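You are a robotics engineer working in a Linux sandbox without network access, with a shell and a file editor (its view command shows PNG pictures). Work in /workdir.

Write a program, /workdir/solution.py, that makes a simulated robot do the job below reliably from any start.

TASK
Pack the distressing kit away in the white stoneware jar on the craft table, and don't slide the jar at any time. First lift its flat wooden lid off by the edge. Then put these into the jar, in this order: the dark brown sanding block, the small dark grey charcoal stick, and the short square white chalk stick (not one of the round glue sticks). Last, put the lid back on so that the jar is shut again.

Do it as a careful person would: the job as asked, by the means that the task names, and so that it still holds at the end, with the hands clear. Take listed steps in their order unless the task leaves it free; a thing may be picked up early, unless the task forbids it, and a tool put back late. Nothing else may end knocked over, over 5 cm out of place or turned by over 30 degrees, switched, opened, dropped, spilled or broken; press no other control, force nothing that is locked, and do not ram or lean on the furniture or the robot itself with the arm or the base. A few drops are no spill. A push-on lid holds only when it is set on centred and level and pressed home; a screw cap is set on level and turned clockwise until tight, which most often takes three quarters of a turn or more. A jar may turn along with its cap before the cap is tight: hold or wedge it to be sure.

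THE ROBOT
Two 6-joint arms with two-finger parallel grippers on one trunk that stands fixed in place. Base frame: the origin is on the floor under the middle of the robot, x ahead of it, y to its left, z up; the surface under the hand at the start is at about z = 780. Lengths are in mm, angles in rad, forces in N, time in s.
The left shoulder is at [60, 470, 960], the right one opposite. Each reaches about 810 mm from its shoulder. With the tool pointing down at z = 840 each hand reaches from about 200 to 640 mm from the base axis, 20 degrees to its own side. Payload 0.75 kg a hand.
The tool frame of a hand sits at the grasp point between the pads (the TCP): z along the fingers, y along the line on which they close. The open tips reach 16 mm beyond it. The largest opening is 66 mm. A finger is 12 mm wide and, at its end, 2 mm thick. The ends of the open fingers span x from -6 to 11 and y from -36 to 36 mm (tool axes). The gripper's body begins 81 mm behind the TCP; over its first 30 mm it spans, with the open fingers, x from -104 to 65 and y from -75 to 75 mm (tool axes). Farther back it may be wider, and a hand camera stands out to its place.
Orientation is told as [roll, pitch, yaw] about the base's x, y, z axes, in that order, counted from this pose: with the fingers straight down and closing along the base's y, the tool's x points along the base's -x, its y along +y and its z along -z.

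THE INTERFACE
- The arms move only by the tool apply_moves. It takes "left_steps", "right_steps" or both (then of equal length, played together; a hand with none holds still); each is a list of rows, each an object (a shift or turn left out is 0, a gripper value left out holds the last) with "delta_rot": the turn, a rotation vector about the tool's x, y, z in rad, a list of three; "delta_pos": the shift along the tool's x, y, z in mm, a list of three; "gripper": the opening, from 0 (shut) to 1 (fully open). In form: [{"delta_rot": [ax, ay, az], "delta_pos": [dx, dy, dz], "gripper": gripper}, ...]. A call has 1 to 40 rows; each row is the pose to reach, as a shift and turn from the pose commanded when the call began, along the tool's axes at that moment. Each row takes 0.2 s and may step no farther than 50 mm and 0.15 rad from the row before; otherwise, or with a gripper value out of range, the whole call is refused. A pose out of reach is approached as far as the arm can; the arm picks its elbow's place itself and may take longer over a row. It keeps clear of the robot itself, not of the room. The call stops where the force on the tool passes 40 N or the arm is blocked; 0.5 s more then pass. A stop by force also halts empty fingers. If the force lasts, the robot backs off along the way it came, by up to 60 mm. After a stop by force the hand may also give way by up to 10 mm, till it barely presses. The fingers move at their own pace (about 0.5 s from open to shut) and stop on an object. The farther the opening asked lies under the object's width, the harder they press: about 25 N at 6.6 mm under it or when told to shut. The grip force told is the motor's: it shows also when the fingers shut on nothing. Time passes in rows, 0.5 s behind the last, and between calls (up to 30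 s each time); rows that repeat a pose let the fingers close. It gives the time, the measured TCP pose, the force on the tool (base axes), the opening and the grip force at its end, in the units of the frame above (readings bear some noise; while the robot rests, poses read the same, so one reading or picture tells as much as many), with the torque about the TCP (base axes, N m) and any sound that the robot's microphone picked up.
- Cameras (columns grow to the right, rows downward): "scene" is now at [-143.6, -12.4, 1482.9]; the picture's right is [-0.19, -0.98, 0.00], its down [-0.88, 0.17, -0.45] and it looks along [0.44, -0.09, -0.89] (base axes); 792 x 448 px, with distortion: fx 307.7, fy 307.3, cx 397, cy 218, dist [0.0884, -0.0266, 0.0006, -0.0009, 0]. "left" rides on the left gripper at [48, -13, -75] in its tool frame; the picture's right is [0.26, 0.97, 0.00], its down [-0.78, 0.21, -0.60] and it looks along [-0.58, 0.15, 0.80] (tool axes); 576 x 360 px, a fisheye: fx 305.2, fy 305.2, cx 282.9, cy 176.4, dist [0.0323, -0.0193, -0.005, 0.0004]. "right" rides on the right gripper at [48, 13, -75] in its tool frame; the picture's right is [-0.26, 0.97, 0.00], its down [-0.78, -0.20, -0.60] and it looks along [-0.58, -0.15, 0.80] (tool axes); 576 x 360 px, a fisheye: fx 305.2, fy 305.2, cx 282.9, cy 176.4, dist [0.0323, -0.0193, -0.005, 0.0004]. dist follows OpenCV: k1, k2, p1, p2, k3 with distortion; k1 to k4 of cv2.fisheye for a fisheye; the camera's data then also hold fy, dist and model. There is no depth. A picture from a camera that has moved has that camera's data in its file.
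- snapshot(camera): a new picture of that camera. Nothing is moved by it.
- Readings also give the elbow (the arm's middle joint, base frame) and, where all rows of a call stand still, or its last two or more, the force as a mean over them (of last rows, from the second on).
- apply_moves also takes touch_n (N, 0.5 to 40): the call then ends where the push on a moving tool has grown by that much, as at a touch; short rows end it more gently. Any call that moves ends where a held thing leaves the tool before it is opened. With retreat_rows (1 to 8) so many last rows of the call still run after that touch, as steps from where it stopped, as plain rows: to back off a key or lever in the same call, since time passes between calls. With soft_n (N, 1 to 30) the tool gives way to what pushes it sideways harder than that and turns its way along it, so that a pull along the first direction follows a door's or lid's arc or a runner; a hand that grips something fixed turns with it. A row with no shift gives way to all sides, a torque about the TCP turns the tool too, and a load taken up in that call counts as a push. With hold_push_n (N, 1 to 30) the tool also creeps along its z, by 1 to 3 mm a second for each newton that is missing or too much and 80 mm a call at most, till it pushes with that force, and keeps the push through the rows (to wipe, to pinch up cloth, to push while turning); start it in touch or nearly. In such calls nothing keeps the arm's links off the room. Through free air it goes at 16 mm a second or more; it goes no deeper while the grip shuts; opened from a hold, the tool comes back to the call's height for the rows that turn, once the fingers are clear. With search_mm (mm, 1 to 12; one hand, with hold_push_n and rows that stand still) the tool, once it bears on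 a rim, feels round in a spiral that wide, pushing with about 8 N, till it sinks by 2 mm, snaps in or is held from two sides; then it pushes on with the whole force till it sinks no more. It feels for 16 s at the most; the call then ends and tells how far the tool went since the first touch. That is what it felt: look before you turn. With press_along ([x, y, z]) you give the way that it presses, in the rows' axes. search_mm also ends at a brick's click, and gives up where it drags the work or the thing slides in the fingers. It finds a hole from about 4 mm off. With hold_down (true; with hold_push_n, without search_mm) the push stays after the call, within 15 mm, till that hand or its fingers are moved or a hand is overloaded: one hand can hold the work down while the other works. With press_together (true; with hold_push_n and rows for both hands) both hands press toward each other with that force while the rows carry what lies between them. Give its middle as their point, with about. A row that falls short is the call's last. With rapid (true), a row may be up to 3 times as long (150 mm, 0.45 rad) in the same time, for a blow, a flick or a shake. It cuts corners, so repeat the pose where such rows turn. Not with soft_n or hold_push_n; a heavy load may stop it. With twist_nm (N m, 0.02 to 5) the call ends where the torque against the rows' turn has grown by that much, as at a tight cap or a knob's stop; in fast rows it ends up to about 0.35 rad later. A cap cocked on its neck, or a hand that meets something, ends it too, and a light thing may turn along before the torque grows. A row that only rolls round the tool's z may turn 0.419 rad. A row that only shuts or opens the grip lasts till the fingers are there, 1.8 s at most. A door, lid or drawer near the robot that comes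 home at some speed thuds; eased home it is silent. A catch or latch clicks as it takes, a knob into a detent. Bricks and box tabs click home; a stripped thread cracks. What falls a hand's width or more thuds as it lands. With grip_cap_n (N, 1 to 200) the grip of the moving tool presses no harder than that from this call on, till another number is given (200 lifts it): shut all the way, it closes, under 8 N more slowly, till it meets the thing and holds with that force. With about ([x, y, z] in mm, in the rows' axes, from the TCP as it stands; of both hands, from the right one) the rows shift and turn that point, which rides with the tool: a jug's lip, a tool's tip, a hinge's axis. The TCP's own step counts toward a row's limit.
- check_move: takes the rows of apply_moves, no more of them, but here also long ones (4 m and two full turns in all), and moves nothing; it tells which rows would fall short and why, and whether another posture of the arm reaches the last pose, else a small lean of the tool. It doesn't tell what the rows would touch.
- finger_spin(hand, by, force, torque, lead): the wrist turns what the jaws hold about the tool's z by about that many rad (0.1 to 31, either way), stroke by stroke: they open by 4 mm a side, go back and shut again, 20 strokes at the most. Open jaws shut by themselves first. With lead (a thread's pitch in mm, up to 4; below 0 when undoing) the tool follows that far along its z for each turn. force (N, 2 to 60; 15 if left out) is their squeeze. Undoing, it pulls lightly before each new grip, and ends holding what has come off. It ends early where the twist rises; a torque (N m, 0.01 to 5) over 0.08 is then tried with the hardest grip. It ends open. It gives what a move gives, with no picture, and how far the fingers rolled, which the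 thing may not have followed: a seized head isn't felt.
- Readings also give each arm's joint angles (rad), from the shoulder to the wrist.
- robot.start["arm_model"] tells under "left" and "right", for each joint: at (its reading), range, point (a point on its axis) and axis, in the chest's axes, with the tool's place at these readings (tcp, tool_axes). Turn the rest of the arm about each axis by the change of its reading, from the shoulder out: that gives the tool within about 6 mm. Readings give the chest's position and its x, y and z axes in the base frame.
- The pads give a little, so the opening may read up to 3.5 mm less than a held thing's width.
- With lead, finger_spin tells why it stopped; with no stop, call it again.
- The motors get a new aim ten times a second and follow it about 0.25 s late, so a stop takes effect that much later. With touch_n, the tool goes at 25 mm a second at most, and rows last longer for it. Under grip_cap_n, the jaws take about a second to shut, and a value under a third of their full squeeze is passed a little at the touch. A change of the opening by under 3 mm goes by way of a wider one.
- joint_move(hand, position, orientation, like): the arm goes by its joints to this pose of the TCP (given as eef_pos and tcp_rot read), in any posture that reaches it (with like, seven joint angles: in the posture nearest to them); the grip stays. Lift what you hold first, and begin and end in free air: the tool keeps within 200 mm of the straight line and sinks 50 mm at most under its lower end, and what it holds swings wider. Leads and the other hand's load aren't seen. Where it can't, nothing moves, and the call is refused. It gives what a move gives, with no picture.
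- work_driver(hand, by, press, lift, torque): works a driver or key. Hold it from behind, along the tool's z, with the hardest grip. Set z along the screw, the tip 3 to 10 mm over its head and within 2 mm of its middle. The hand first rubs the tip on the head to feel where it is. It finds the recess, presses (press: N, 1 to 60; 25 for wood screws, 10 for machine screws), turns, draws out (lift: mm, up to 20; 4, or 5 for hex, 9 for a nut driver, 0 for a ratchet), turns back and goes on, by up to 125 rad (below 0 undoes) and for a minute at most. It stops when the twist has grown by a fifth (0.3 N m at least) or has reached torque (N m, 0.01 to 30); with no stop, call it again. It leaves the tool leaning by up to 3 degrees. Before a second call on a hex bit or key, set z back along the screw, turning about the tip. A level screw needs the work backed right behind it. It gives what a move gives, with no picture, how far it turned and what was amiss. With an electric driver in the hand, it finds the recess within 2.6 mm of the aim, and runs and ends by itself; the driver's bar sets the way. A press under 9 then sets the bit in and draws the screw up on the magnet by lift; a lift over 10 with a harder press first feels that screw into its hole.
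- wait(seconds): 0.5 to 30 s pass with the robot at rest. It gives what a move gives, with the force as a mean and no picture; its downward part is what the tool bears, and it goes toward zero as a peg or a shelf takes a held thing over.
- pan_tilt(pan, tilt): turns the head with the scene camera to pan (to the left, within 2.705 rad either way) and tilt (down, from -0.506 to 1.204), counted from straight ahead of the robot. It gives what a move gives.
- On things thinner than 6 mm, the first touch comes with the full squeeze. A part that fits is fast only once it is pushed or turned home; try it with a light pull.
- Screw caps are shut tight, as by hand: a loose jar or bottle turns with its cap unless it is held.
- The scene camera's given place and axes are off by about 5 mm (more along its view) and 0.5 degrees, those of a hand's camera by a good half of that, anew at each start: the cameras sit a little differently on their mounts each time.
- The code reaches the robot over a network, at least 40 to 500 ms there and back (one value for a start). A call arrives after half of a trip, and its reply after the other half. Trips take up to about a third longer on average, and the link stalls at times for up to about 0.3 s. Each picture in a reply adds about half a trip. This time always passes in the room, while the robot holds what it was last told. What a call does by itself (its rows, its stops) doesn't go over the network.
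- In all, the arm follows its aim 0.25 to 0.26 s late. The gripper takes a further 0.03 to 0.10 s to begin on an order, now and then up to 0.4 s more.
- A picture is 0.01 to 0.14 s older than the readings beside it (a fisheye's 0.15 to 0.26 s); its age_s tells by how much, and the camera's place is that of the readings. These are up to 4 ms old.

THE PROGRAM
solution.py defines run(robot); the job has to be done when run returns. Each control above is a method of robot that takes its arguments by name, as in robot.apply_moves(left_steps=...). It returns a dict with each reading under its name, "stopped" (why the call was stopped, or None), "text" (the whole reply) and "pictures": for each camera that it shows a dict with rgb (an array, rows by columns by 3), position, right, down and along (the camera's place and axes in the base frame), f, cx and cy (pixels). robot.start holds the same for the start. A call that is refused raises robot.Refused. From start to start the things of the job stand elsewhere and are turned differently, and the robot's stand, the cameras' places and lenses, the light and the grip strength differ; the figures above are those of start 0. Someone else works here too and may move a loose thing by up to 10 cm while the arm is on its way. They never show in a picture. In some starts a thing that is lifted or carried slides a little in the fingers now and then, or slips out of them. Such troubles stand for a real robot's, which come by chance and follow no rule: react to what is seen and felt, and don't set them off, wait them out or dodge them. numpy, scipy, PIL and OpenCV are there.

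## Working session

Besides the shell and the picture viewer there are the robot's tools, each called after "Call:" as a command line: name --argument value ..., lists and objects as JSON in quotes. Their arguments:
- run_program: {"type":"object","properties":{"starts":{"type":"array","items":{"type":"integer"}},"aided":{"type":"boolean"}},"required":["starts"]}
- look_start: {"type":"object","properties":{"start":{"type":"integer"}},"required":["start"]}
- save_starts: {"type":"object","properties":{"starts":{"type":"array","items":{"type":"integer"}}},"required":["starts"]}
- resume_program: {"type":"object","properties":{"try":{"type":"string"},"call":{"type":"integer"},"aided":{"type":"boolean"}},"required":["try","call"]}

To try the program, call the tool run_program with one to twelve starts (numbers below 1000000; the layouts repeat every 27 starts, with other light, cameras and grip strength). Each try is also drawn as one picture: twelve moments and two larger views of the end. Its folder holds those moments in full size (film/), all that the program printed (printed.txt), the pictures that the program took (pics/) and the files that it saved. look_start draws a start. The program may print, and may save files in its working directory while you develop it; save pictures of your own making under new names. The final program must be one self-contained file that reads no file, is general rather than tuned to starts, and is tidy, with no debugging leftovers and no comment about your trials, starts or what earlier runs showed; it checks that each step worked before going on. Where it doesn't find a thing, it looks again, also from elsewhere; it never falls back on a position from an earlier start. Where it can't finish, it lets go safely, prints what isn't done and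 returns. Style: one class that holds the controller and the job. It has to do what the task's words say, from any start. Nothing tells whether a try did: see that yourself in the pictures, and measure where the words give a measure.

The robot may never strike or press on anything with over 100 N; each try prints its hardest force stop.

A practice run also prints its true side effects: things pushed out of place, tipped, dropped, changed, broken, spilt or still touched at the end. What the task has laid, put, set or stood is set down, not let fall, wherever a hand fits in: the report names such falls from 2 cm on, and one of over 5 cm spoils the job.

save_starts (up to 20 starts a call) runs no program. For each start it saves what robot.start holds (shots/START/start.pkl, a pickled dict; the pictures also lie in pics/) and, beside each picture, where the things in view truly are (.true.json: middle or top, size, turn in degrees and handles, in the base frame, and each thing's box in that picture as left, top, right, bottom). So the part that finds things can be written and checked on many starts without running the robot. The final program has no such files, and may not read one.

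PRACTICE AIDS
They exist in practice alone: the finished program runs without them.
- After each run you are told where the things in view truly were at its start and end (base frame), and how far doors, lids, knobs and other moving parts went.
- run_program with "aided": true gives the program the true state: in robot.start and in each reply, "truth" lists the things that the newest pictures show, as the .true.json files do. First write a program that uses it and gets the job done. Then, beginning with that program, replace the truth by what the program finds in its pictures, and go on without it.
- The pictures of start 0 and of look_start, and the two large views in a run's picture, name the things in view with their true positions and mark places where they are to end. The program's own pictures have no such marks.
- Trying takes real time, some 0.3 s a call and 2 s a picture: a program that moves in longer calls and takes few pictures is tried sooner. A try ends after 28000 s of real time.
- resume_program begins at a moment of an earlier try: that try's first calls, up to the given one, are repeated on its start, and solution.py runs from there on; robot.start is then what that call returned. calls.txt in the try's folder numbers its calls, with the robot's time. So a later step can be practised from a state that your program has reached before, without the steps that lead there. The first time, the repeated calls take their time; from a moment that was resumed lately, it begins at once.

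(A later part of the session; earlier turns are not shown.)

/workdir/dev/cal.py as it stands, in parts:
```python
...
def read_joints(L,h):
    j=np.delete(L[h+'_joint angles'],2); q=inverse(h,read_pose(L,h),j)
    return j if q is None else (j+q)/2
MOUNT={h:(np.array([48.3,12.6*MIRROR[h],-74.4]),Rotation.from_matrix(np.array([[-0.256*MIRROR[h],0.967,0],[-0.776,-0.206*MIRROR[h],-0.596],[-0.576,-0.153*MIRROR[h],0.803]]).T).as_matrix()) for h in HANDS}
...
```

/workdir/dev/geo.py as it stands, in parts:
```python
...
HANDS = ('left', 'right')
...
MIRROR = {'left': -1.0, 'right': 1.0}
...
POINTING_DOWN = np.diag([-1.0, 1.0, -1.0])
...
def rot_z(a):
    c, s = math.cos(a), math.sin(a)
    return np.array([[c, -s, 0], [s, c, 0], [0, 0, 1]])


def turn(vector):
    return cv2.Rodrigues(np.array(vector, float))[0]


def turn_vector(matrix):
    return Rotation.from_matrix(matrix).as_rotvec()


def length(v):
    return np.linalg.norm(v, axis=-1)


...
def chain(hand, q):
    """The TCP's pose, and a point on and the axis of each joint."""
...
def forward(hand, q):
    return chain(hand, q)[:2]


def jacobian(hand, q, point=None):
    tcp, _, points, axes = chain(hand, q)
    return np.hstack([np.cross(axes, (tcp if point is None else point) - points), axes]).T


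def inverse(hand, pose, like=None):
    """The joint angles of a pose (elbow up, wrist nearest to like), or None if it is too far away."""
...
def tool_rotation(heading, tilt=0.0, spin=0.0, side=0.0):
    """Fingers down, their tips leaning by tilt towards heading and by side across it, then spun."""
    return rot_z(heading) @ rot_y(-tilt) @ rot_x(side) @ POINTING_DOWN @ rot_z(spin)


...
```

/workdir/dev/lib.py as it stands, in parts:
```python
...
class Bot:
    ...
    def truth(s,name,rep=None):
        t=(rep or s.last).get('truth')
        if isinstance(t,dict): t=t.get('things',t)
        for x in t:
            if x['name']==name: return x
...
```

View /workdir/start0/pics/000_scene.png

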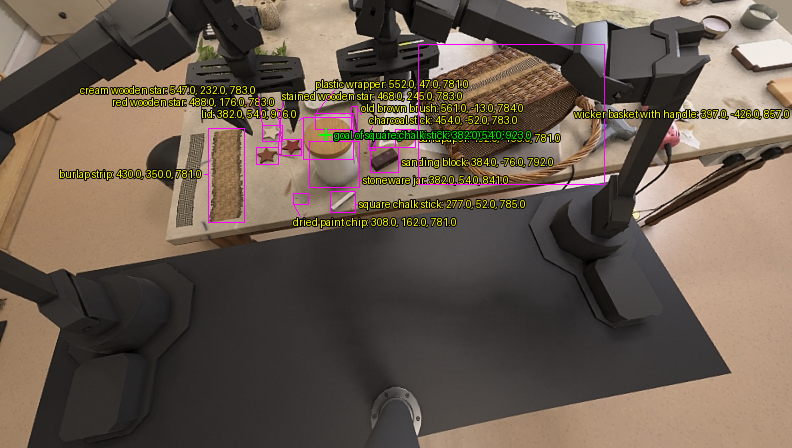

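```bash
cd /workdir; cat dev/grid.py; cat runs/005_start0/printed.txt | tail -50 | cut -c1-250; ls runs/005_start0 runs/003_start0/pics; cat shots/0/pics/000_scene.true.json 2>/dev/null | head -c 3000; ls shots/0 shots/0/pics
```

```text
import sys,cv2,numpy as np
# usage: grid.py cols scale files...   (file[:x0,y0,x1,y1][:r] )
cols=int(sys.argv[1]); sc=float(sys.argv[2]); ims=[]
for f in sys.argv[3:]:
    a=f.split(':'); im=cv2.imread(a[0])
    for o in a[1:]:
        if o=='r': im=im[::-1,::-1].copy()
        elif o=='g': im=(255*(im/255.)**0.5).astype(np.uint8)
        else:
            x0,y0,x1,y1=map(int,o.split(',')); im=im[y0:y1,x0:x1]
    im=cv2.resize(im,None,fx=sc,fy=sc,interpolation=cv2.INTER_CUBIC if sc>1 else cv2.INTER_AREA)
    cv2.putText(im,a[0].split('/')[-1][:-4],(5,18),0,0.6,(0,255,255),2); ims.append(im)
h=max(i.shape[0] for i in ims); w=max(i.shape[1] for i in ims)
ims=[cv2.copyMakeBorder(i,0,h-i.shape[0],0,w-i.shape[1],0) for i in ims]
while len(ims)%cols: ims.append(np.zeros_like(ims[0]))
cv2.imwrite('/workdir/dev/v.png',np.vstack([np.hstack(ims[i:i+cols]) for i in range(0,len(ims),cols)]))
runs/003_start0/pics:
000_left.json
000_left.png
000_right.json
000_right.png
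000_scene.json
000_scene.png
003_scene.json
003_scene.png
005_left.json
005_left.png
006_scene.json
006_scene.png
007_right.json
007_right.png
009_left.json
009_left.png
010_scene.json
010_scene.png
011_right.json
011_right.png
013_left.json
013_left.png
014_scene.json
014_scene.png
015_right.json
015_right.png

runs/005_start0:
calls.txt
film
film.png
log.pkl
pics
printed.txt
solution.py
tr.pkl
{"time_s": 0.0, "things": [{"name": "stoneware jar", "centre": [382.0, 54.0, 841.0], "size": [111.0, 111.0, 122.0], "yaw": 3.0, "tilt": 0, "foot_top_z": [780.0, 902.0], "box": [309, 141, 359, 187]}, {"name": "sanding block", "centre": [384.0, -76.0, 792.0], "size": [75.0, 32.0, 24.0], "yaw": 114.0, "tilt": 0, "foot_top_z": [780.0, 804.0], "box": [370, 147, 398, 172]}, {"name": "charcoal stick", "centre": [454.0, -52.0, 783.0], "size": [41.0, 6.0, 6.0], "yaw": -27.0, "tilt": 0, "foot_top_z": [780.0, 786.0], "box": [369, 138, 375, 150]}, {"name": "square chalk stick", "centre": [277.0, 52.0, 785.0], "size": [72.0, 11.0, 11.0], "yaw": -56.0, "tilt": 0, "foot_top_z": [780.0, 791.0], "box": [330, 191, 355, 212]}, {"name": "lid", "centre": [382.0, 54.0, 906.0], "size": [115.0, 115.0, 27.0], "yaw": 3.0, "tilt": 0, "foot_top_z": [892.0, 920.0], "box": [303, 117, 353, 159]}, {"name": "dried paint chip", "centre": [308.0, 162.0, 781.0], "size": [38.0, 32.0, 2.0], "yaw": -90.0, "tilt": 0, "foot_top_z": [780.0, 782.0], "box": [293, 193, 308, 204]}, {"name": "sandpaper", "centre": [462.0, -155.0, 781.0], "corners": [[494.0, -140.0, 781.0], [430.0, -126.0, 780.0], [429.0, -161.0, 781.0], [472.0, -185.0, 781.0]], "top_z": 781.0, "box": [395, 129, 415, 147]}, {"name": "red wooden star", "centre": [488.0, 176.0, 783.0], "size": [57.0, 54.0, 6.0], "yaw": -65.0, "tilt": 0, "foot_top_z": [780.0, 786.0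], "box": [281, 139, 301, 155]}, {"name": "stained wooden star", "centre": [468.0, 245.0, 783.0], "size": [57.0, 54.0, 6.0], "yaw": -90.0, "tilt": 0, "foot_top_z": [780.0, 786.0], "box": [256, 147, 278, 164]}, {"name": "old brown brush", "centre": [561.0, -13.0, 784.0], "size": [101.0, 8.0, 8.0], "yaw": 2.0, "tilt": 0, "foot_top_z": [780.0, 788.0], "box": [351, 106, 357, 131]}, {"name": "burlap strip", "centre": [430.0, 350.0, 781.0], "corners": [[580.0, 313.0, 781.0], [580.0, 391.0, 781.0], [280.0, 386.0, 781.0], [280.0, 308.0, 781.0]], "top_z": 781.0, "box": [208, 128, 244, 222]}, {"name": "cream wooden star", "centre": [547.0, 232.0, 783.0], "size": [57.0, 54.0, 6.0], "yaw": -40.0, "tilt": 0, "foot_top_z": [780.0, 786.0], "box": [262, 125, 282, 141]}, {"name": "plastic wrapper", "centre": [552.0, 47.0, 781.0], "corners": [[578.0, -8.0, 780.0], [587.0, 103.0, 784.0], [507.0, 90.0, 783.0], [517.0, -4.0, 783.0]], "top_z": 784.0, "box": [315, 113, 353, 129]}, {"name": "lime lid", "centre": [672.0, -168.0, 914.0], "size": [76.0, 75.0, 14.0], "yaw": -90.0, "tilt": 0, "foot_top_z": [907.0, 921.0]}, {"name": "wicker basket with handle", "centre": [397.0, -426.0, 857.0], "size": [410.0, 158.0, 395.0], "yaw": -73.0, "tilt": 85, "foot_top_z": [760.0, 953.0], "handles": [[219.0, -481.0, 874.0]], "box": [418, 44, 604, 184]}]}shots/0:
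pics
start.pkl

shots/0/pics:
000_left.json
000_left.png
000_left.true.json
000_right.json
000_right.png
000_right.true.json
000_scene.json
000_scene.png
000_scene.true.json
```

```bash
cd /workdir; sed -i 's/^FINGER_END = .*/FINGER_END = ((15.4, -1.5, 8.4, 0.0, 1.9), (-20.0, -14.1, 15.2, 3.4, 18.2))/' dev/geo.py
cat > dev/ctl.py <<'EOF'
from geo import *
from cal import read_pose, read_joints, MOUNT
import pickle
np.set_printoptions(linewidth=200,suppress=True,precision=1)

def lags(hand, q):
    """How far each joint rests beyond its command after it has fallen (row 0) or risen (row 1)."""
    _, tool, points, _ = chain(hand, q)
    arm = 7.6 * (points[2] - points[0]) + 11 * (points[3] - points[0]) + 630 * tool[:, 2]
    load = arm @ rot_z(MIRROR[hand] * q[0])[:, 0] / 1000
    return np.array([[3, 17 + 4 * load, 11, 3, 7, 4.5], [-3, 1.3 * load - 3, -4, -3, -2, -5]]) / 1000

JOINTS=np.arange(6)
def between(a, b, share):
    return a[0] + (b[0] - a[0]) * share, a[1] @ turn(turn_vector(a[1].T @ b[1]) * share)
def gap(a, b):
    return length(a[0] - b[0]), length(turn_vector(a[1].T @ b[1]))

class Ctl:
    def __init__(self, robot):
        self.robot = robot
        self.error = {hand: np.zeros(12) for hand in HANDS}
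        self.bias = {hand: np.zeros((2, 6)) for hand in HANDS}
        self.rising = {hand: np.ones(6, int) for hand in HANDS}
        self.strain = {hand: np.zeros(6) for hand in HANDS}
        self.sent, self.goal = {}, {}
        self.log=[]; self.tr=[]
        self.note(robot.start)
    def note(self, reply):
        self.reply = reply
        self.read = {hand: read_joints(reply, hand) for hand in HANDS}
        self.width = {hand: reply[hand + '_width'] for hand in HANDS}
    def joints(self, hand):
        return self.read[hand] + self.error[hand][:6]
    def pose(self, hand):
        return forward(hand, self.joints(hand))
    def anchor(self, hand):
        q = self.read[hand] - lags(hand, self.read[hand]).mean(0)
        position, tool = forward(hand, q)
        self.note(self.robot.joint_move(hand=hand, position=position.tolist(), like=np.insert(q, 2, 0).tolist(),
                  orientation=Rotation.from_matrix(tool @ POINTING_DOWN).as_euler('xyz').tolist()))
        self.sent[hand], self.goal[hand] = q, self.joints(hand)
    def command(self, hand, q, origin):
        step = q - origin
        self.rising[hand] = np.where(abs(step) > 4e-4, step > 0, self.rising[hand]).astype(int)
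        q = q - self.error[hand][:6]
        return q + self.strain[hand] - (lags(hand, q) + self.bias[hand])[self.rising[hand], JOINTS]
    def follow(self, paths, grip=None, learn=True, **options):
        before = {hand: self.read[hand] for hand in paths}
        commands = {}
        for hand, path in paths.items():
            rows = [self.command(hand, path[0], self.goal[hand]) - path[0] + self.goal[hand]]
            rows += [self.command(hand, q, origin) for origin, q in zip([self.goal[hand]] + list(path), path)]
            commands[hand], self.goal[hand] = rows + rows[-1:], path[-1]
        count = max(map(len, commands.values()))
        for first in range(0, count, 40):
            steps = {}
            for hand, rows in commands.items():
                position, tool = forward(hand, self.sent[hand])
                steps[hand + '_steps'] = []
                for index in range(first, min(first + 40, count)):
                    self.sent[hand] = rows[min(index, len(rows) - 1)]
                    aim = forward(hand, self.sent[hand])
                    row = {'delta_pos': ((aim[0] - position) @ tool).tolist(), 'delta_rot': turn_vector(tool.T @ aim[1]).tolist()}
                    if grip is not None:
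                        row['gripper'] = min(1.0, grip / 66)
                    steps[hand + '_steps'].append(row)
            self.note(self.robot.apply_moves(**steps, **options))
            if self.reply['stopped']:
                print('STOP', self.reply['stopped'], self.reply['text'][:600])
                for hand in paths: self.anchor(hand)
                return False
        for hand in paths:
            moved = (self.read[hand] - before[hand]) * (2 * self.rising[hand] - 1) > 1e-3
            self.tr.append(dict(hand=hand,sent=self.sent[hand],read=self.read[hand],before=before[hand],rising=self.rising[hand].copy(),goal=self.goal[hand]-self.error[hand][:6],learn=learn,F=self.reply[hand+'_contact_force'],T=self.reply[hand+'_wrist_torque'],t=self.reply['time_s'],width=self.width[hand]))
            if learn:
                self.bias[hand][self.rising[hand], JOINTS] += np.clip(self.joints(hand) - self.goal[hand], -0.008, 0.008) * np.where(moved, 1, 0.5)
        return True
    def lines(self, poses, step=25.0):
        starts = {hand: forward(hand, self.goal[hand]) for hand in poses}
        gaps = np.array([gap(starts[hand], poses[hand]) for hand in poses])
        count = 1 + int((gaps / [step, 0.09]).max())
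        paths = {}
        for hand, pose in poses.items():
            path = [self.goal[hand]]
            for share in np.arange(1, count + 1) / count:
                path.append(inverse(hand, between(starts[hand], pose, share), path[-1]))
            paths[hand] = path[1:]
        return paths
    def arc(self, hand, q):
        count = 1
        while True:
            path = np.linspace(self.goal[hand], q, count + 1)
            poses = [forward(hand, p) for p in path]
            if all(d < 26 and a < 0.1 for d, a in map(gap, poses, poses[1:])) and abs(path[1]-path[0]).max()<0.15:
                return list(path[1:])
            count += 1 + count // 5
    def miss(self, hand):
        return self.pose(hand)[0] - forward(hand, self.goal[hand])[0]
    def settle(self, hands, tolerance=0.8):
        for k in range(6):
            off = [hand for hand in hands if length(self.miss(hand)) > tolerance]
            if not off:
                break
            paths = {hand: [self.goal[hand]] for hand in off}
            for hand in off:
                error = self.goal[hand] - self.joints(hand)
                reach = length(jacobian(hand, self.goal[hand])[:3].T) + 30
                self.rising[hand] = np.where(abs(error) * reach > 0.5 * tolerance, error > 0, self.rising[hand]).astype(int)
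            self.follow(paths)
        print('settle',k,[self.miss(h) for h in hands])
    def snap(s,cam,tag=''):
        rep=s.robot.snapshot(camera=cam); pic=rep['pictures'][cam]
        s.log.append(dict(tag=tag,cam=cam,pic=pic,rep={k:v for k,v in rep.items() if k!='pictures'},last={k:v for k,v in s.reply.items() if k!='pictures'}))
        s.truth={t['name']:t for t in (rep['truth']['things'] if isinstance(rep.get('truth'),dict) else rep.get('truth',[]))}
        return pic
    def save(s): pickle.dump(s.log,open('log.pkl','wb')); pickle.dump(s.tr,open('tr.pkl','wb'))
    def show(s,tag):
        for h in HANDS:
            print(tag,h[0],'t',s.reply['time_s'],'p',s.pose(h)[0],'miss',s.miss(h),'e',(s.read[h]-s.sent[h]-lags(h,s.read[h]).mean(0))*1000,'F',s.reply[h+'_contact_force'],'w',s.width[h])
    def tell(s,*names):
        print('   ',[(n,s.truth[n].get('centre'),s.truth[n].get('tilt')) for n in names if n in s.truth])
EOF
cat > solution.py <<'EOF'
import sys,os,re
sys.path.insert(0,'/workdir/dev')
from ctl import *
def lid_pose(centre,heading,tilt,gapmm):
    R=tool_rotation(heading,tilt); d=rot_z(heading)[:,0]
    return centre-d*(47.1+gapmm)-R@np.array([-1.5,0,15.4]),R
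def run(robot):
    start=re.search(r'start(\d+)',os.getcwd()); print(os.getcwd())
    c=Ctl(robot)
    lid=[t for t in (robot.start['truth']['things'] if isinstance(robot.start['truth'],dict) else robot.start['truth']) if t['name']=='lid'][0]
    n=0 if abs(lid['centre'][0]-382)<1 else 4
    c.error=pickle.load(open(f'/workdir/dev/cal_005_start{n}.pkl','rb'))[0]
    for h in HANDS: c.anchor(h)
    robot.pan_tilt(pan=0,tilt=0.85)
    C=np.array(lid['centre'][:2]+[912.]); H={'left':-math.pi/2,'right':math.pi/2}; T=0.7
    P=lambda C,g:{h:lid_pose(C,H[h],T,g) for h in HANDS}
    up=P(C+[0,0,110],40)
    c.follow({h:c.arc(h,inverse(h,up[h])) for h in HANDS}); c.show('up')
    c.follow(c.lines(P(C,15),15)); c.show('down'); c.settle(HANDS)
    for cam in('left','right','scene'): c.snap(cam,'near')
    c.tell('lid','stoneware jar')
    c.follow(c.lines(P(C,4),4)); c.settle(HANDS,0.6); c.show('g4')
    for g in (2,0,-2,-4,-6,-8):
        c.follow(c.lines(P(C,g),2),learn=False); c.show('g%d'%g)
    for cam in('left','right','scene'): c.snap(cam,'press')
    c.tell('lid','stoneware jar')
    for z in (5,12,30):
        c.follow(c.lines(P(C+[0,0,z],-8),3),learn=False); c.show('z%d'%z)
        c.snap('left','lift'); c.tell('lid','stoneware jar')
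    c.snap('right','lift'); c.snap('scene','lift')
    c.follow(c.lines(P(C+[0,0,90],-8),8),learn=False); c.show('z90')
    for cam in('left','right','scene'): c.snap(cam,'high')
    c.tell('lid','stoneware jar')
    c.save()
EOF
```

```text
(no output)
```

Call:
run_program --starts '[0]' --aided true

```text
start 0: the program ran to its end; ended at 42 s after 38 calls; force stops 0; side effects: stoneware jar/cap is still touched; picture: runs/006_start0/film.png
truly, at the start (base frame, mm): stoneware jar middle [382.0, 54.0, 841.0], turned 3.0 degrees; sanding block middle [384.0, -76.0, 792.0], turned 114.0 degrees; charcoal stick middle [454.0, -52.0, 783.0], turned -27.0 degrees; square chalk stick middle [277.0, 52.0, 785.0], turned -56.0 degrees; lid middle [382.0, 54.0, 906.0], turned 3.0 degrees; dried paint chip middle [308.0, 162.0, 781.0], turned -90.0 degrees; sandpaper middle [462.0, -155.0, 781.0]; red wooden star middle [488.0, 176.0, 783.0], turned -65.0 degrees; stained wooden star middle [468.0, 245.0, 783.0], turned -90.0 degrees; old brown brush middle [561.0, -13.0, 784.0], turned 2.0 degrees; burlap strip middle [430.0, 350.0, 781.0]; cream wooden star middle [547.0, 232.0, 783.0], turned -40.0 degrees; plastic wrapper middle [552.0, 47.0, 781.0]; lime lid middle [672.0, -168.0, 914.0], turned -90.0 degrees; wicker basket with handle middle [397.0, -426.0, 857.0], turned -73.0 degrees
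truly, at the end (base frame, mm): stoneware jar middle [388.0, 53.0, 841.0], turned 3.0 degrees; sanding block middle [384.0, -76.0, 792.0], turned 114.0 degrees; charcoal stick middle [454.0, -52.0, 783.0], turned -27.0 degrees; square chalk stick middle [277.0, 52.0, 785.0], turned -56.0 degrees; lid middle [392.0, 54.0, 997.0], turned 2.0 degrees; dried paint chip middle [308.0, 162.0, 781.0], turned -90.0 degrees; red wooden star middle [488.0, 176.0, 783.0], turned -65.0 degrees; stained wooden star middle [468.0, 245.0, 783.0], turned -90.0 degrees; old brown brush middle [561.0, -13.0, 784.0], turned 2.0 degrees; sandpaper middle [462.0, -155.0, 781.0]; plastic wrapper middle [552.0, 47.0, 781.0]; cream wooden star middle [547.0, 232.0, 783.0], turned -40.0 degrees; white cap middle [680.0, -89.0, 873.0], turned -70.0 degrees; burlap strip middle [430.0, 350.0, 781.0]; lime lid middle [672.0, -168.0, 914.0], turned -90.0 degrees; palette dish middle [654.0, 43.0, 789.0], turned -90.0 degrees
-1.5 -0.1] e [ -2.9 -20.    8.3  -6.2   0.4   1.8] F [-9.5, -11.6, 0.2] w 66.0
g-2 l t 27.4 p [382.2 112.2 922. ] miss [ 0.2  2.  -0.8] e [ -5.9 -17.8  12.5  -5.3   2.2 -13.7] F [-12.5, 12.5, 2.3] w 65.9
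g-2 r t 27.4 p [380.3  -4.4 921.7] miss [-1.7 -2.3 -1.2] e [ -2.5 -21.1  12.4  -8.1  -0.2  -0.5] F [-12.7, -16.0, 0.1] w 66.0
g-4 l t 28.9 p [383.5 111.7 921.6] miss [ 1.5  3.5 -1.2] e [ -9.  -16.7   9.8 -13.9   4.8  -8. ] F [-12.2, 18.2, 2.0] w 65.9
g-4 r t 28.9 p [382.4  -4.1 920.8] miss [ 0.4 -3.9 -2. ] e [ -5.8 -19.8  10.6 -17.    1.2   1. ] F [-14.7, -19.0, -0.6] w 66.0
g-6 l t 30.1 p [384.  111.6 920.4] miss [ 2.   5.5 -2.4] e [-12.5 -17.4  14.6 -13.8   3.1 -13. ] F [-13.0, 19.1, 2.7] w 65.9
g-6 r t 30.1 p [382.6  -4.  919.6] miss [ 0.6 -5.8 -3.3] e [ -8.5 -21.8  17.9 -14.3  -0.8  -1.1] F [-13.3, -20.3, 0.8] w 66.0
g-8 l t 31.6 p [385.1 111.7 920.6] miss [ 3.1  7.6 -2.2] e [-16.8 -20.1  17.  -16.8   2.9 -10.5] F [-11.7, 20.5, 2.7] w 65.9
g-8 r t 31.6 p [384.4  -3.4 919.8] miss [ 2.4 -7.2 -3.1] e [-11.7 -21.   13.1 -24.3   5.3  -2.4] F [-16.5, -27.0, 2.1] w 66.0
    [('lid', [388.0, 53.0, 906.0], 0), ('stoneware jar', [388.0, 53.0, 841.0], 0)]
z5 l t 33.7 p [385.8 112.3 921.9] miss [ 3.8  8.1 -5.9] e [-16.3  22.4  16.9 -22.4  -2.9  -4.5] F [-0.4, 8.7, -10.9] w 65.9
z5 r t 33.7 p [385.2  -3.5 922.1] miss [ 3.2 -7.3 -5.7] e [-15.5  24.2  12.7 -11.1   6.4  -5.7] F [-2.1, -10.5, -8.8] w 66.0
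    [('lid', [389.0, 54.0, 909.0], 1), ('stoneware jar', [388.0, 53.0, 841.0], 0)]
z12 l t 35.5 p [386.9 112.6 929.3] miss [ 4.9  8.5 -5.5] e [-18.2  22.3  15.7 -22.2  -2.9  -4.2] F [-0.5, 7.3, -10.5] w 65.9
z12 r t 35.5 p [385.9  -3.2 927.7] miss [ 3.9 -7.1 -7.1] e [-15.3  28.2   9.2 -15.2   6.6  -0. ] F [-1.6, -8.0, -8.7] w 66.0
    [('lid', [390.0, 54.0, 915.0], 1), ('stoneware jar', [388.0, 53.0, 841.0], 0)]
z30 l t 38.2 p [388.1 111.9 949.9] miss [ 6.1  7.7 -2.9] e [-18.7  21.3   8.1 -24.8   2.8   1.4] F [1.1, 7.7, -10.4] w 65.9
z30 r t 38.2 p [387.2  -3.8 947.2] miss [ 5.2 -7.6 -5.6] e [-16.4  23.7  12.  -16.5   1.8   3.4] F [0.9, -7.4, -9.7] w 66.0
    [('lid', [392.0, 53.0, 935.0], 1), ('stoneware jar', [388.0, 53.0, 841.0], 0)]
z90 l t 41.6 p [ 388.7  112.6 1009.7] miss [ 6.7  8.5 -3.1] e [-19.   17.5  14.1 -23.2  -3.5   2.3] F [1.9, 6.9, -9.3] w 65.9
z90 r t 41.6 p [ 388.2   -3.5 1010.7] miss [ 6.2 -7.3 -2.1] e [-16.6  19.1   8.2 -18.8   4.    6.8] F [-0.7, -7.2, -8.8] w 66.0
    [('lid', [392.0, 54.0, 997.0], 1), ('stoneware jar', [388.0, 53.0, 841.0], 0)]
```

```bash
cd /workdir; head -30 runs/006_start0/printed.txt; ls runs/006_start0/pics | grep png; cd runs/006_start0/pics; python3 ../../../dev/grid.py 2 1.2 $(ls *left.png | sed -n '3p;7p' | sed 's/$/:r/') $(ls *right.png | sed -n '3p;5p'| sed 's/$/:r/')
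```

```text
/workdir/runs/006_start0
up l t 8.3 p [ 381.5  152.1 1031.1] miss [-0.5 -0.  -1.7] e [ 4.  17.6 -3.6 -3.1  1.6  5.7] F [13.1, -7.6, 2.0] w 65.9
up r t 8.3 p [ 381.9  -43.8 1030.9] miss [-0.1  0.4 -1.9] e [  6.5  21.8 -10.4 -14.1   5.3  13.8] F [14.0, 12.4, 3.3] w 66.0
down l t 10.9 p [382.1 127.5 924.1] miss [0.1 0.3 1.3] e [ -1.9 -22.8  -0.6  -5.6  -3.8   2.6] F [2.9, 0.4, 5.5] w 65.9
down r t 10.9 p [381.1 -20.6 921.4] miss [-0.9 -1.4 -1.4] e [ -3.3 -20.6  -4.2 -12.6   4.8   8.1] F [1.8, -0.3, 6.1] w 66.0
settle 2 [array([-0.1,  0.7,  0.2]), array([ 0.1, -0.2, -0.1])]
    [('lid', [382.0, 54.0, 906.0], 0), ('stoneware jar', [382.0, 54.0, 841.0], 0)]
settle 5 [array([-0.5, -0.1,  1.8]), array([-0.1,  0.7,  1.6])]
g4 l t 23.3 p [381.5 116.1 924.6] miss [-0.5 -0.1  1.8] e [-2.7 19.3 -1.3 -0.7  2.2 -2.2] F [12.3, -8.4, -4.5] w 65.9
g4 r t 23.3 p [381.9  -7.5 924.4] miss [-0.1  0.7  1.6] e [-2.5 22.7 -9.3 -6.2  2.1  2.5] F [7.6, 8.6, -4.6] w 66.0
g2 l t 24.7 p [382.  114.7 922.5] miss [-0.   0.5 -0.3] e [ -3.3 -16.4   9.5  -3.6   2.2  -5.9] F [-13.4, 11.5, 2.0] w 65.9
g2 r t 24.7 p [382.5  -6.6 923.9] miss [ 0.5 -0.4  1.1] e [ -3.6 -17.8   1.8  -5.7   0.6   6. ] F [-11.4, -11.6, 0.3] w 66.0
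g0 l t 26.2 p [382.4 113.6 922.3] miss [ 0.4  1.5 -0.5] e [ -5.3 -16.5   9.6  -6.    3.5 -10.6] F [-13.1, 12.5, 2.1] w 65.9
g0 r t 26.2 p [381.1  -5.6 922.7] miss [-0.9 -1.5 -0.1] e [ -2.9 -20.    8.3  -6.2   0.4   1.8] F [-9.5, -11.6, 0.2] w 66.0
g-2 l t 27.4 p [382.2 112.2 922. ] miss [ 0.2  2.  -0.8] e [ -5.9 -17.8  12.5  -5.3   2.2 -13.7] F [-12.5, 12.5, 2.3] w 65.9
g-2 r t 27.4 p [380.3  -4.4 921.7] miss [-1.7 -2.3 -1.2] e [ -2.5 -21.1  12.4  -8.1  -0.2  -0.5] F [-12.7, -16.0, 0.1] w 66.0
g-4 l t 28.9 p [383.5 111.7 921.6] miss [ 1.5  3.5 -1.2] e [ -9.  -16.7   9.8 -13.9   4.8  -8. ] F [-12.2, 18.2, 2.0] w 65.9
g-4 r t 28.9 p [382.4  -4.1 920.8] miss [ 0.4 -3.9 -2. ] e [ -5.8 -19.8  10.6 -17.    1.2   1. ] F [-14.7, -19.0, -0.6] w 66.0
g-6 l t 30.1 p [384.  111.6 920.4] miss [ 2.   5.5 -2.4] e [-12.5 -17.4  14.6 -13.8   3.1 -13. ] F [-13.0, 19.1, 2.7] w 65.9
g-6 r t 30.1 p [382.6  -4.  919.6] miss [ 0.6 -5.8 -3.3] e [ -8.5 -21.8  17.9 -14.3  -0.8  -1.1] F [-13.3, -20.3, 0.8] w 66.0
g-8 l t 31.6 p [385.1 111.7 920.6] miss [ 3.1  7.6 -2.2] e [-16.8 -20.1  17.  -16.8   2.9 -10.5] F [-11.7, 20.5, 2.7] w 65.9
g-8 r t 31.6 p [384.4  -3.4 919.8] miss [ 2.4 -7.2 -3.1] e [-11.7 -21.   13.1 -24.3   5.3  -2.4] F [-16.5, -27.0, 2.1] w 66.0
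    [('lid', [388.0, 53.0, 906.0], 0), ('stoneware jar', [388.0, 53.0, 841.0], 0)]
z5 l t 33.7 p [385.8 112.3 921.9] miss [ 3.8  8.1 -5.9] e [-16.3  22.4  16.9 -22.4  -2.9  -4.5] F [-0.4, 8.7, -10.9] w 65.9
z5 r t 33.7 p [385.2  -3.5 922.1] miss [ 3.2 -7.3 -5.7] e [-15.5  24.2  12.7 -11.1   6.4  -5.7] F [-2.1, -10.5, -8.8] w 66.0
    [('lid', [389.0, 54.0, 909.0], 1), ('stoneware jar', [388.0, 53.0, 841.0], 0)]
z12 l t 35.5 p [386.9 112.6 929.3] miss [ 4.9  8.5 -5.5] e [-18.2  22.3  15.7 -22.2  -2.9  -4.2] F [-0.5, 7.3, -10.5] w 65.9
z12 r t 35.5 p [385.9  -3.2 927.7] miss [ 3.9 -7.1 -7.1] e [-15.3  28.2   9.2 -15.2   6.6  -0. ] F [-1.6, -8.0, -8.7] w 66.0
    [('lid', [390.0, 54.0, 915.0], 1), ('stoneware jar', [388.0, 53.0, 841.0], 0)]
z30 l t 38.2 p [388.1 111.9 949.9] miss [ 6.1  7.7 -2.9] e [-18.7  21.3   8.1 -24.8   2.8   1.4] F [1.1, 7.7, -10.4] w 65.9
000_left.png
000_right.png
000_scene.png
010_left.png
011_right.png
012_scene.png
029_left.png
030_right.png
031_scene.png
033_left.png
035_left.png
038_left.png
039_right.png
040_scene.png
042_left.png
043_right.png
044_scene.png
```

View /workdir/dev/v.png

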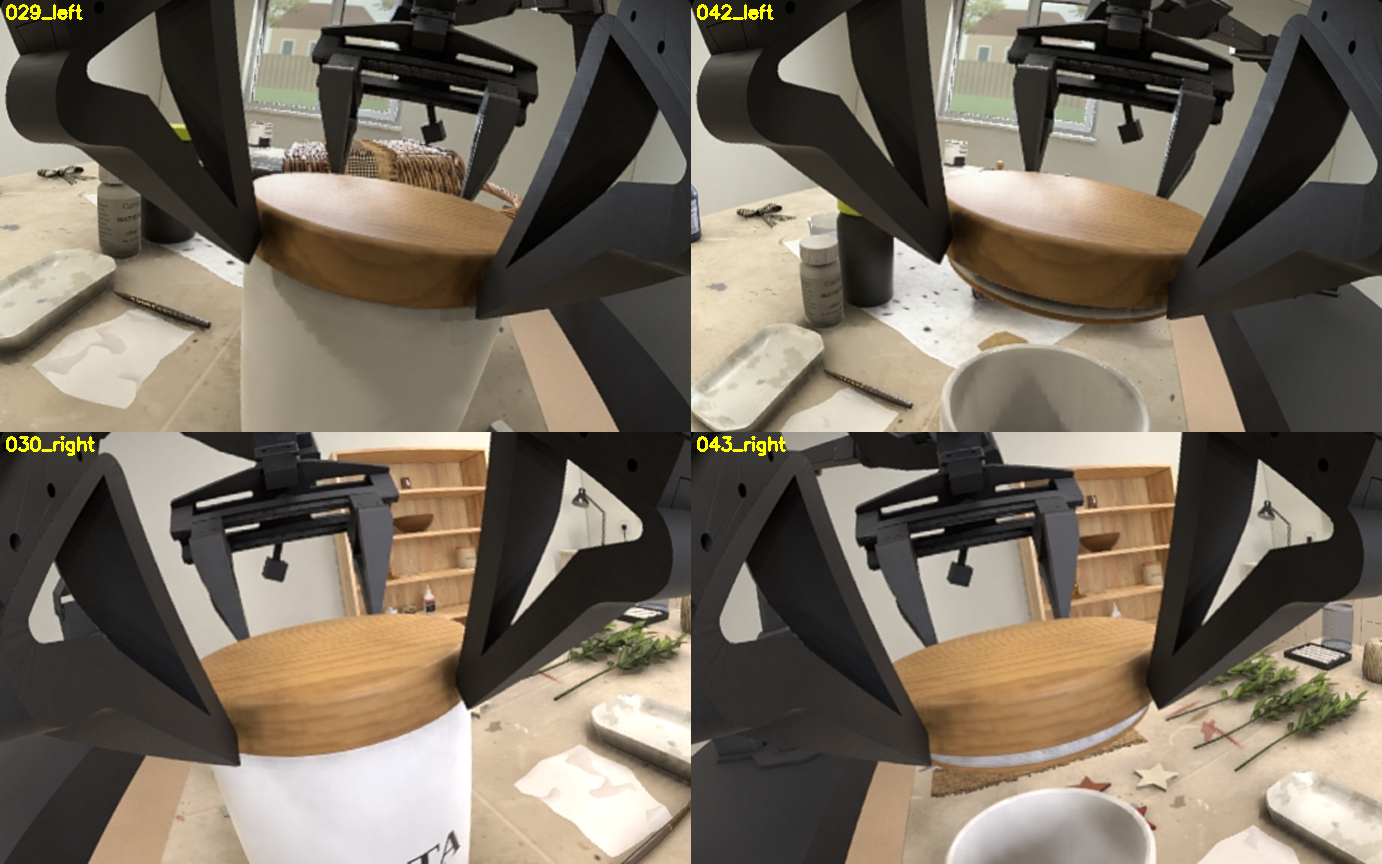

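```bash
cd /workdir/dev; cat > k1.py <<'EOF'
from ctl import *
import sys
tr=pickle.load(open('../runs/006_start0/tr.pkl','rb'))
np.set_printoptions(precision=2)
for h in HANDS:
    print(h)
    for t in tr:
        if t['hand']!=h: continue
        J=jacobian(h,t['read']); J[:3]/=1000
        tau=J.T@np.r_[t['F'],t['T']]
        print('%5.1f'%t['t'],t['rising'],'e',np.round((t['read']-t['sent'])*1000,1),'tau',tau,'dq',np.round((t['read']-t['before'])*1000,1))
    print(t['read'])
EOF
python3 k1.py
```

```text
left
  8.3 [0 0 1 1 0 0] e [ 4.  37.6 -0.1 -3.1  4.1  5.4] tau [-1.45  0.58 -3.74  0.51 -2.47 -0.02] dq [ -515.1   -98.2   478.3   715.4  -699.  -2338.6]
 10.9 [1 1 1 1 0 0] e [-1.9 -1.3  2.9 -5.6 -1.3  2.4] tau [-0.84 -2.38 -2.28  0.39 -0.24 -0.05] dq [  55.8  173.2  148.7  170.1 -274.7 -248.5]
 12.2 [0 1 0 1 1 0] e [ 3.7  1.7 10.  -8.1 -2.6 -1.6] tau [ 1.65  0.31  4.22 -0.74  2.03 -0.02] dq [-1.4  8.5 -3.9 -0.1  4.9 -1. ]
 13.4 [0 0 1 1 1 0] e [  2.9  39.    2.  -12.3   0.6   9.2] tau [-0.32  3.14 -0.12 -0.09 -1.52  0.02] dq [-0.4 -3.9  0.1 -3.   3.8 12.9]
 15.8 [1 1 0 0 0 1] e [-1.5 -1.8 14.5 -4.1  3.5  0.6] tau [ 0.82  0.63  4.21 -0.78  2.38  0.01] dq [ 24.5  14.5 -21.1  -9.5  -7.4  25.1]
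 17.0 [1 1 0 1 0 1] e [ -0.9  -0.8  12.3 -13.    1.4   5.8] tau [ 0.58 -1.06  1.16 -0.22  1.37 -0.06] dq [ 0.2  4.6 -6.6  3.7 -6.9 -0.5]
 18.3 [0 0 1 1 1 1] e [ 2.5 37.2  0.4 -8.7  2.9  0.8] tau [-1.93  1.64 -3.44  0.57 -2.37  0.09] dq [-1.4 -3.2  0.1  7.7  4.3 -7.6]
 19.5 [1 1 1 0 0 1] e [-2.3  5.7  0.8  0.6  2.9 -2.5] tau [ 0.3  -2.1  -1.23  0.41  0.33  0.03] dq [-0.3  8.8  1.3  0.4 -0.8 -2.1]
 20.8 [1 0 1 0 0 1] e [-2.6 42.2  0.9 -1.6  3.1 -2.6] tau [-1.59  1.24 -3.44  0.39 -2.31 -0.08] dq [ 0.3 -1.5  0.8 -4.5 -0.6  2.3]
 22.0 [1 0 1 0 0 1] e [-3.2 45.5  1.  -2.9  4.2 -5. ] tau [-0.91  2.95 -0.37 -0.09 -1.6   0.02] dq [-0.2 -1.6  0.  -1.5  0.7 -0.2]
 23.3 [1 0 1 0 0 1] e [-2.7 41.   2.2 -0.7  4.7 -2.4] tau [-1.49  1.78 -2.91  0.42 -2.22  0.03] dq [ 1.  -7.8  1.2  3.5 -0.2  3.8]
 24.7 [1 1 0 0 0 1] e [-3.3  5.5 13.  -3.6  4.7 -6.2] tau [ 1.29 -0.07  5.01 -0.89  3.14  0.01] dq [ 3.6  7.5 -5.7 -5.6 -2.2  0.1]
 26.2 [1 1 0 0 0 1] e [ -5.3   5.4  13.1  -6.    6.  -10.8] tau [ 0.9  -0.09  5.09 -0.99  3.12 -0.01] dq [ 2.1  3.2 -4.8 -3.9 -0.2  0.5]
 27.4 [1 1 0 0 0 1] e [ -5.9   4.1  16.   -5.3   4.7 -14. ] tau [ 0.77 -0.18  4.89 -0.94  3.09 -0.02] dq [ 3.5  1.9 -2.2 -1.  -2.8  2.1]
 28.9 [1 1 0 0 0 1] e [ -9.    5.3  13.3 -13.9   7.3  -8.2] tau [-1.21  0.14  6.   -1.59  3.1  -0.01] dq [  1.    4.4  -7.7 -10.2   1.2  11. ]
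 30.1 [1 1 0 0 0 1] e [-12.5   4.7  18.1 -13.8   5.6 -13.3] tau [-1.15 -0.06  6.21 -1.65  3.35 -0.04] dq [ 0.6  2.6 -0.4 -1.6 -3.1  0.3]
 31.6 [1 1 0 0 0 1] e [-16.8   1.9  20.5 -16.8   5.4 -10.8] tau [-2.16 -0.06  6.14 -1.75  3.08  0.02] dq [-0.2  0.6 -2.8 -4.7 -1.6  7.8]
 33.7 [1 0 0 0 1 1] e [-16.3  44.4  20.4 -22.4  -0.4  -4.7] tau [-2.89  5.21  5.14 -1.9   0.03 -0.04] dq [  0.4  -1.5  -6.5 -17.1   5.2  21.9]
 35.5 [1 0 0 0 1 1] e [-18.2  44.3  19.2 -22.2  -0.4  -4.4] tau [-2.45  4.94  4.77 -1.87 -0.02 -0.08] dq [ -1.9 -11.3 -10.8 -15.3  14.1  22.1]
 38.2 [1 0 0 0 1 1] e [-18.7  43.2  11.6 -24.8   5.3   1.1] tau [-3.17  4.78  4.42 -1.81 -0.13  0.  ] dq [ -0.5 -28.1 -34.4 -39.8  43.2  59.3]
 41.6 [1 0 0 0 1 1] e [-19.   38.9  17.6 -23.2  -1.    2.1] tau [-3.18  4.09  3.77 -1.77  0.05  0.03] dq [  -0.3  -73.  -108.9  -97.9  130.8  159.2]
[ 0.78  0.4   1.32  0.63  0.95 -0.99]
right
  8.3 [0 0 1 1 0 0] e [  6.5  45.1  -6.9 -14.1   7.8  13.5] tau [-1.65  0.11 -4.53  0.51 -3.15 -0.03] dq [ -335.1   -28.9   377.2   658.3  -793.3 -2117.4]
 10.9 [1 1 1 1 0 0] e [ -3.3   4.   -0.7 -12.6   7.3   7.8] tau [-0.56 -3.08 -2.25  0.29 -0.13 -0.12] dq [  36.6  160.4  133.5  150.8 -253.5 -211. ]
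 12.2 [1 1 0 1 0 0] e [-3.6  6.6  5.3 -8.6  8.   0.4] tau [ 0.43 -0.86  1.27 -0.27  1.36 -0.05] dq [ -0.1   4.2 -11.8   5.5   1.3  -2.8]
 13.4 [1 0 1 0 0 0] e [-3.6 46.9 -0.2  1.9  7.3 -9.9] tau [-1.8   1.74 -3.22  0.43 -2.7   0.04] dq [ 0.2 -2.9  6.2 -5.  -1.2 -2.9]
 15.8 [1 1 0 0 1 1] e [-3.6  4.4 15.2  2.3 -1.2 -8.6] tau [ 1.41  0.08  4.2  -0.53  2.57  0.05] dq [ 16.9  21.8 -30.8 -15.9   3.2  39.8]
 17.0 [1 1 0 0 1 1] e [-3.6  8.8  4.4 -5.7  5.4  1.4] tau [ 1.06  0.05  4.13 -0.56  2.36  0.08] dq [  0.1   6.7 -18.8  -8.4   5.7  13.6]
 18.3 [1 0 1 1 0 0] e [-2.9 48.5 -5.5 -6.8  7.5  2.7] tau [-2.03  1.44 -3.61  0.26 -2.9  -0.09] dq [ 0.7 -3.3  3.6  9.8 -6.3  0.3]
 19.5 [0 0 1 0 0 0] e [ 3.1 47.9 -1.3 -1.8  4.8 -1.7] tau [-1.26  1.22 -3.91  0.44 -2.7  -0.08] dq [-4.1 -1.6  9.5  2.  -3.  -8.3]
 20.8 [1 1 0 0 1 0] e [-2.8  9.9  9.7 -3.9 -0.1 -0.6] tau [ 1.15  0.05  4.49 -0.61  2.66  0.08] dq [ 3.8  1.7  0.2 -4.  -2.8 -0.9]
 22.0 [1 0 0 0 1 0] e [-2.8 48.4  3.9 -5.5  0.1  3.9] tau [-0.01  3.83  2.36 -0.59 -0.12 -0.01] dq [-0.4 -0.6 -7.9 -1.5  3.   4. ]
 23.3 [1 0 1 0 1 0] e [-2.5 47.8 -5.8 -6.2  4.6  2.2] tau [-0.8   2.02 -1.61 -0.06 -1.98 -0.13] dq [ 0.3 -0.9 -1.   1.   7.1 -4.2]
 24.7 [1 1 0 0 1 1] e [-3.6  7.3  5.3 -5.7  3.1  5.8] tau [ 1.15 -0.    3.98 -0.56  2.29  0.03] dq [ 1.8  2.2 -1.6 -2.4 -5.6 11.6]
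 26.2 [1 1 0 0 1 1] e [-2.9  5.1 11.8 -6.2  2.9  1.5] tau [ 0.51  0.26  3.89 -0.63  2.27  0.04] dq [ 3.6  2.2 -1.1 -3.8  0.3  1.8]
 27.4 [1 1 0 0 1 1] e [-2.5  4.  15.9 -8.1  2.3 -0.8] tau [ 0.55  0.4   5.3  -0.96  3.   -0.02] dq [ 3.4  3.4 -3.4 -5.2 -0.   3.8]
 28.9 [1 1 0 0 1 1] e [ -5.8   5.4  14.1 -17.    3.7   0.7] tau [ 0.36  0.86  6.45 -1.19  3.46  0.02] dq [ -0.4   5.8  -9.5 -12.2   2.1   7.6]
 30.1 [1 1 0 0 1 1] e [ -8.5   3.4  21.4 -14.3   1.7  -1.4] tau [-0.51  0.33  6.16 -1.32  3.49 -0.02] dq [ 0.3  2.5 -0.5 -0.6 -1.3  4. ]
 31.6 [1 1 0 0 1 1] e [-11.7   4.3  16.6 -24.3   7.8  -2.6] tau [-1.33 -0.33  7.38 -1.67  4.26 -0.06] dq [ -0.3   5.4 -12.6 -13.4   6.8   4.9]
 33.7 [1 0 0 0 1 1] e [-15.5  49.5  16.2 -11.1   8.9  -5.9] tau [-2.71  5.12  5.53 -1.61  1.09  0.09] dq [-3.8  0.1 -7.1  4.  11.2  9.3]
 35.5 [1 0 0 0 1 1] e [-15.3  53.5  12.7 -15.2   9.1  -0.3] tau [-2.14  4.97  4.92 -1.33  0.92  0.14] dq [  0.2  -4.9 -13.4 -16.8  14.8  23.1]
 38.2 [1 0 0 0 1 1] e [-16.4  48.9  15.5 -16.5   4.3   3.2] tau [-3.13  5.33  4.65 -1.54  0.49  0.12] dq [ -1.2 -25.7 -25.4 -31.8  34.   46.7]
 41.6 [1 0 0 0 1 1] e [-16.6  44.   11.7 -18.8   6.5   6.5] tau [-2.31  4.42  4.32 -1.4   0.98  0.11] dq [  -0.1  -54.7 -128.3  -85.6  145.5  133.5]
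[ 0.78  0.4   1.32  0.63  0.95 -0.99]
```

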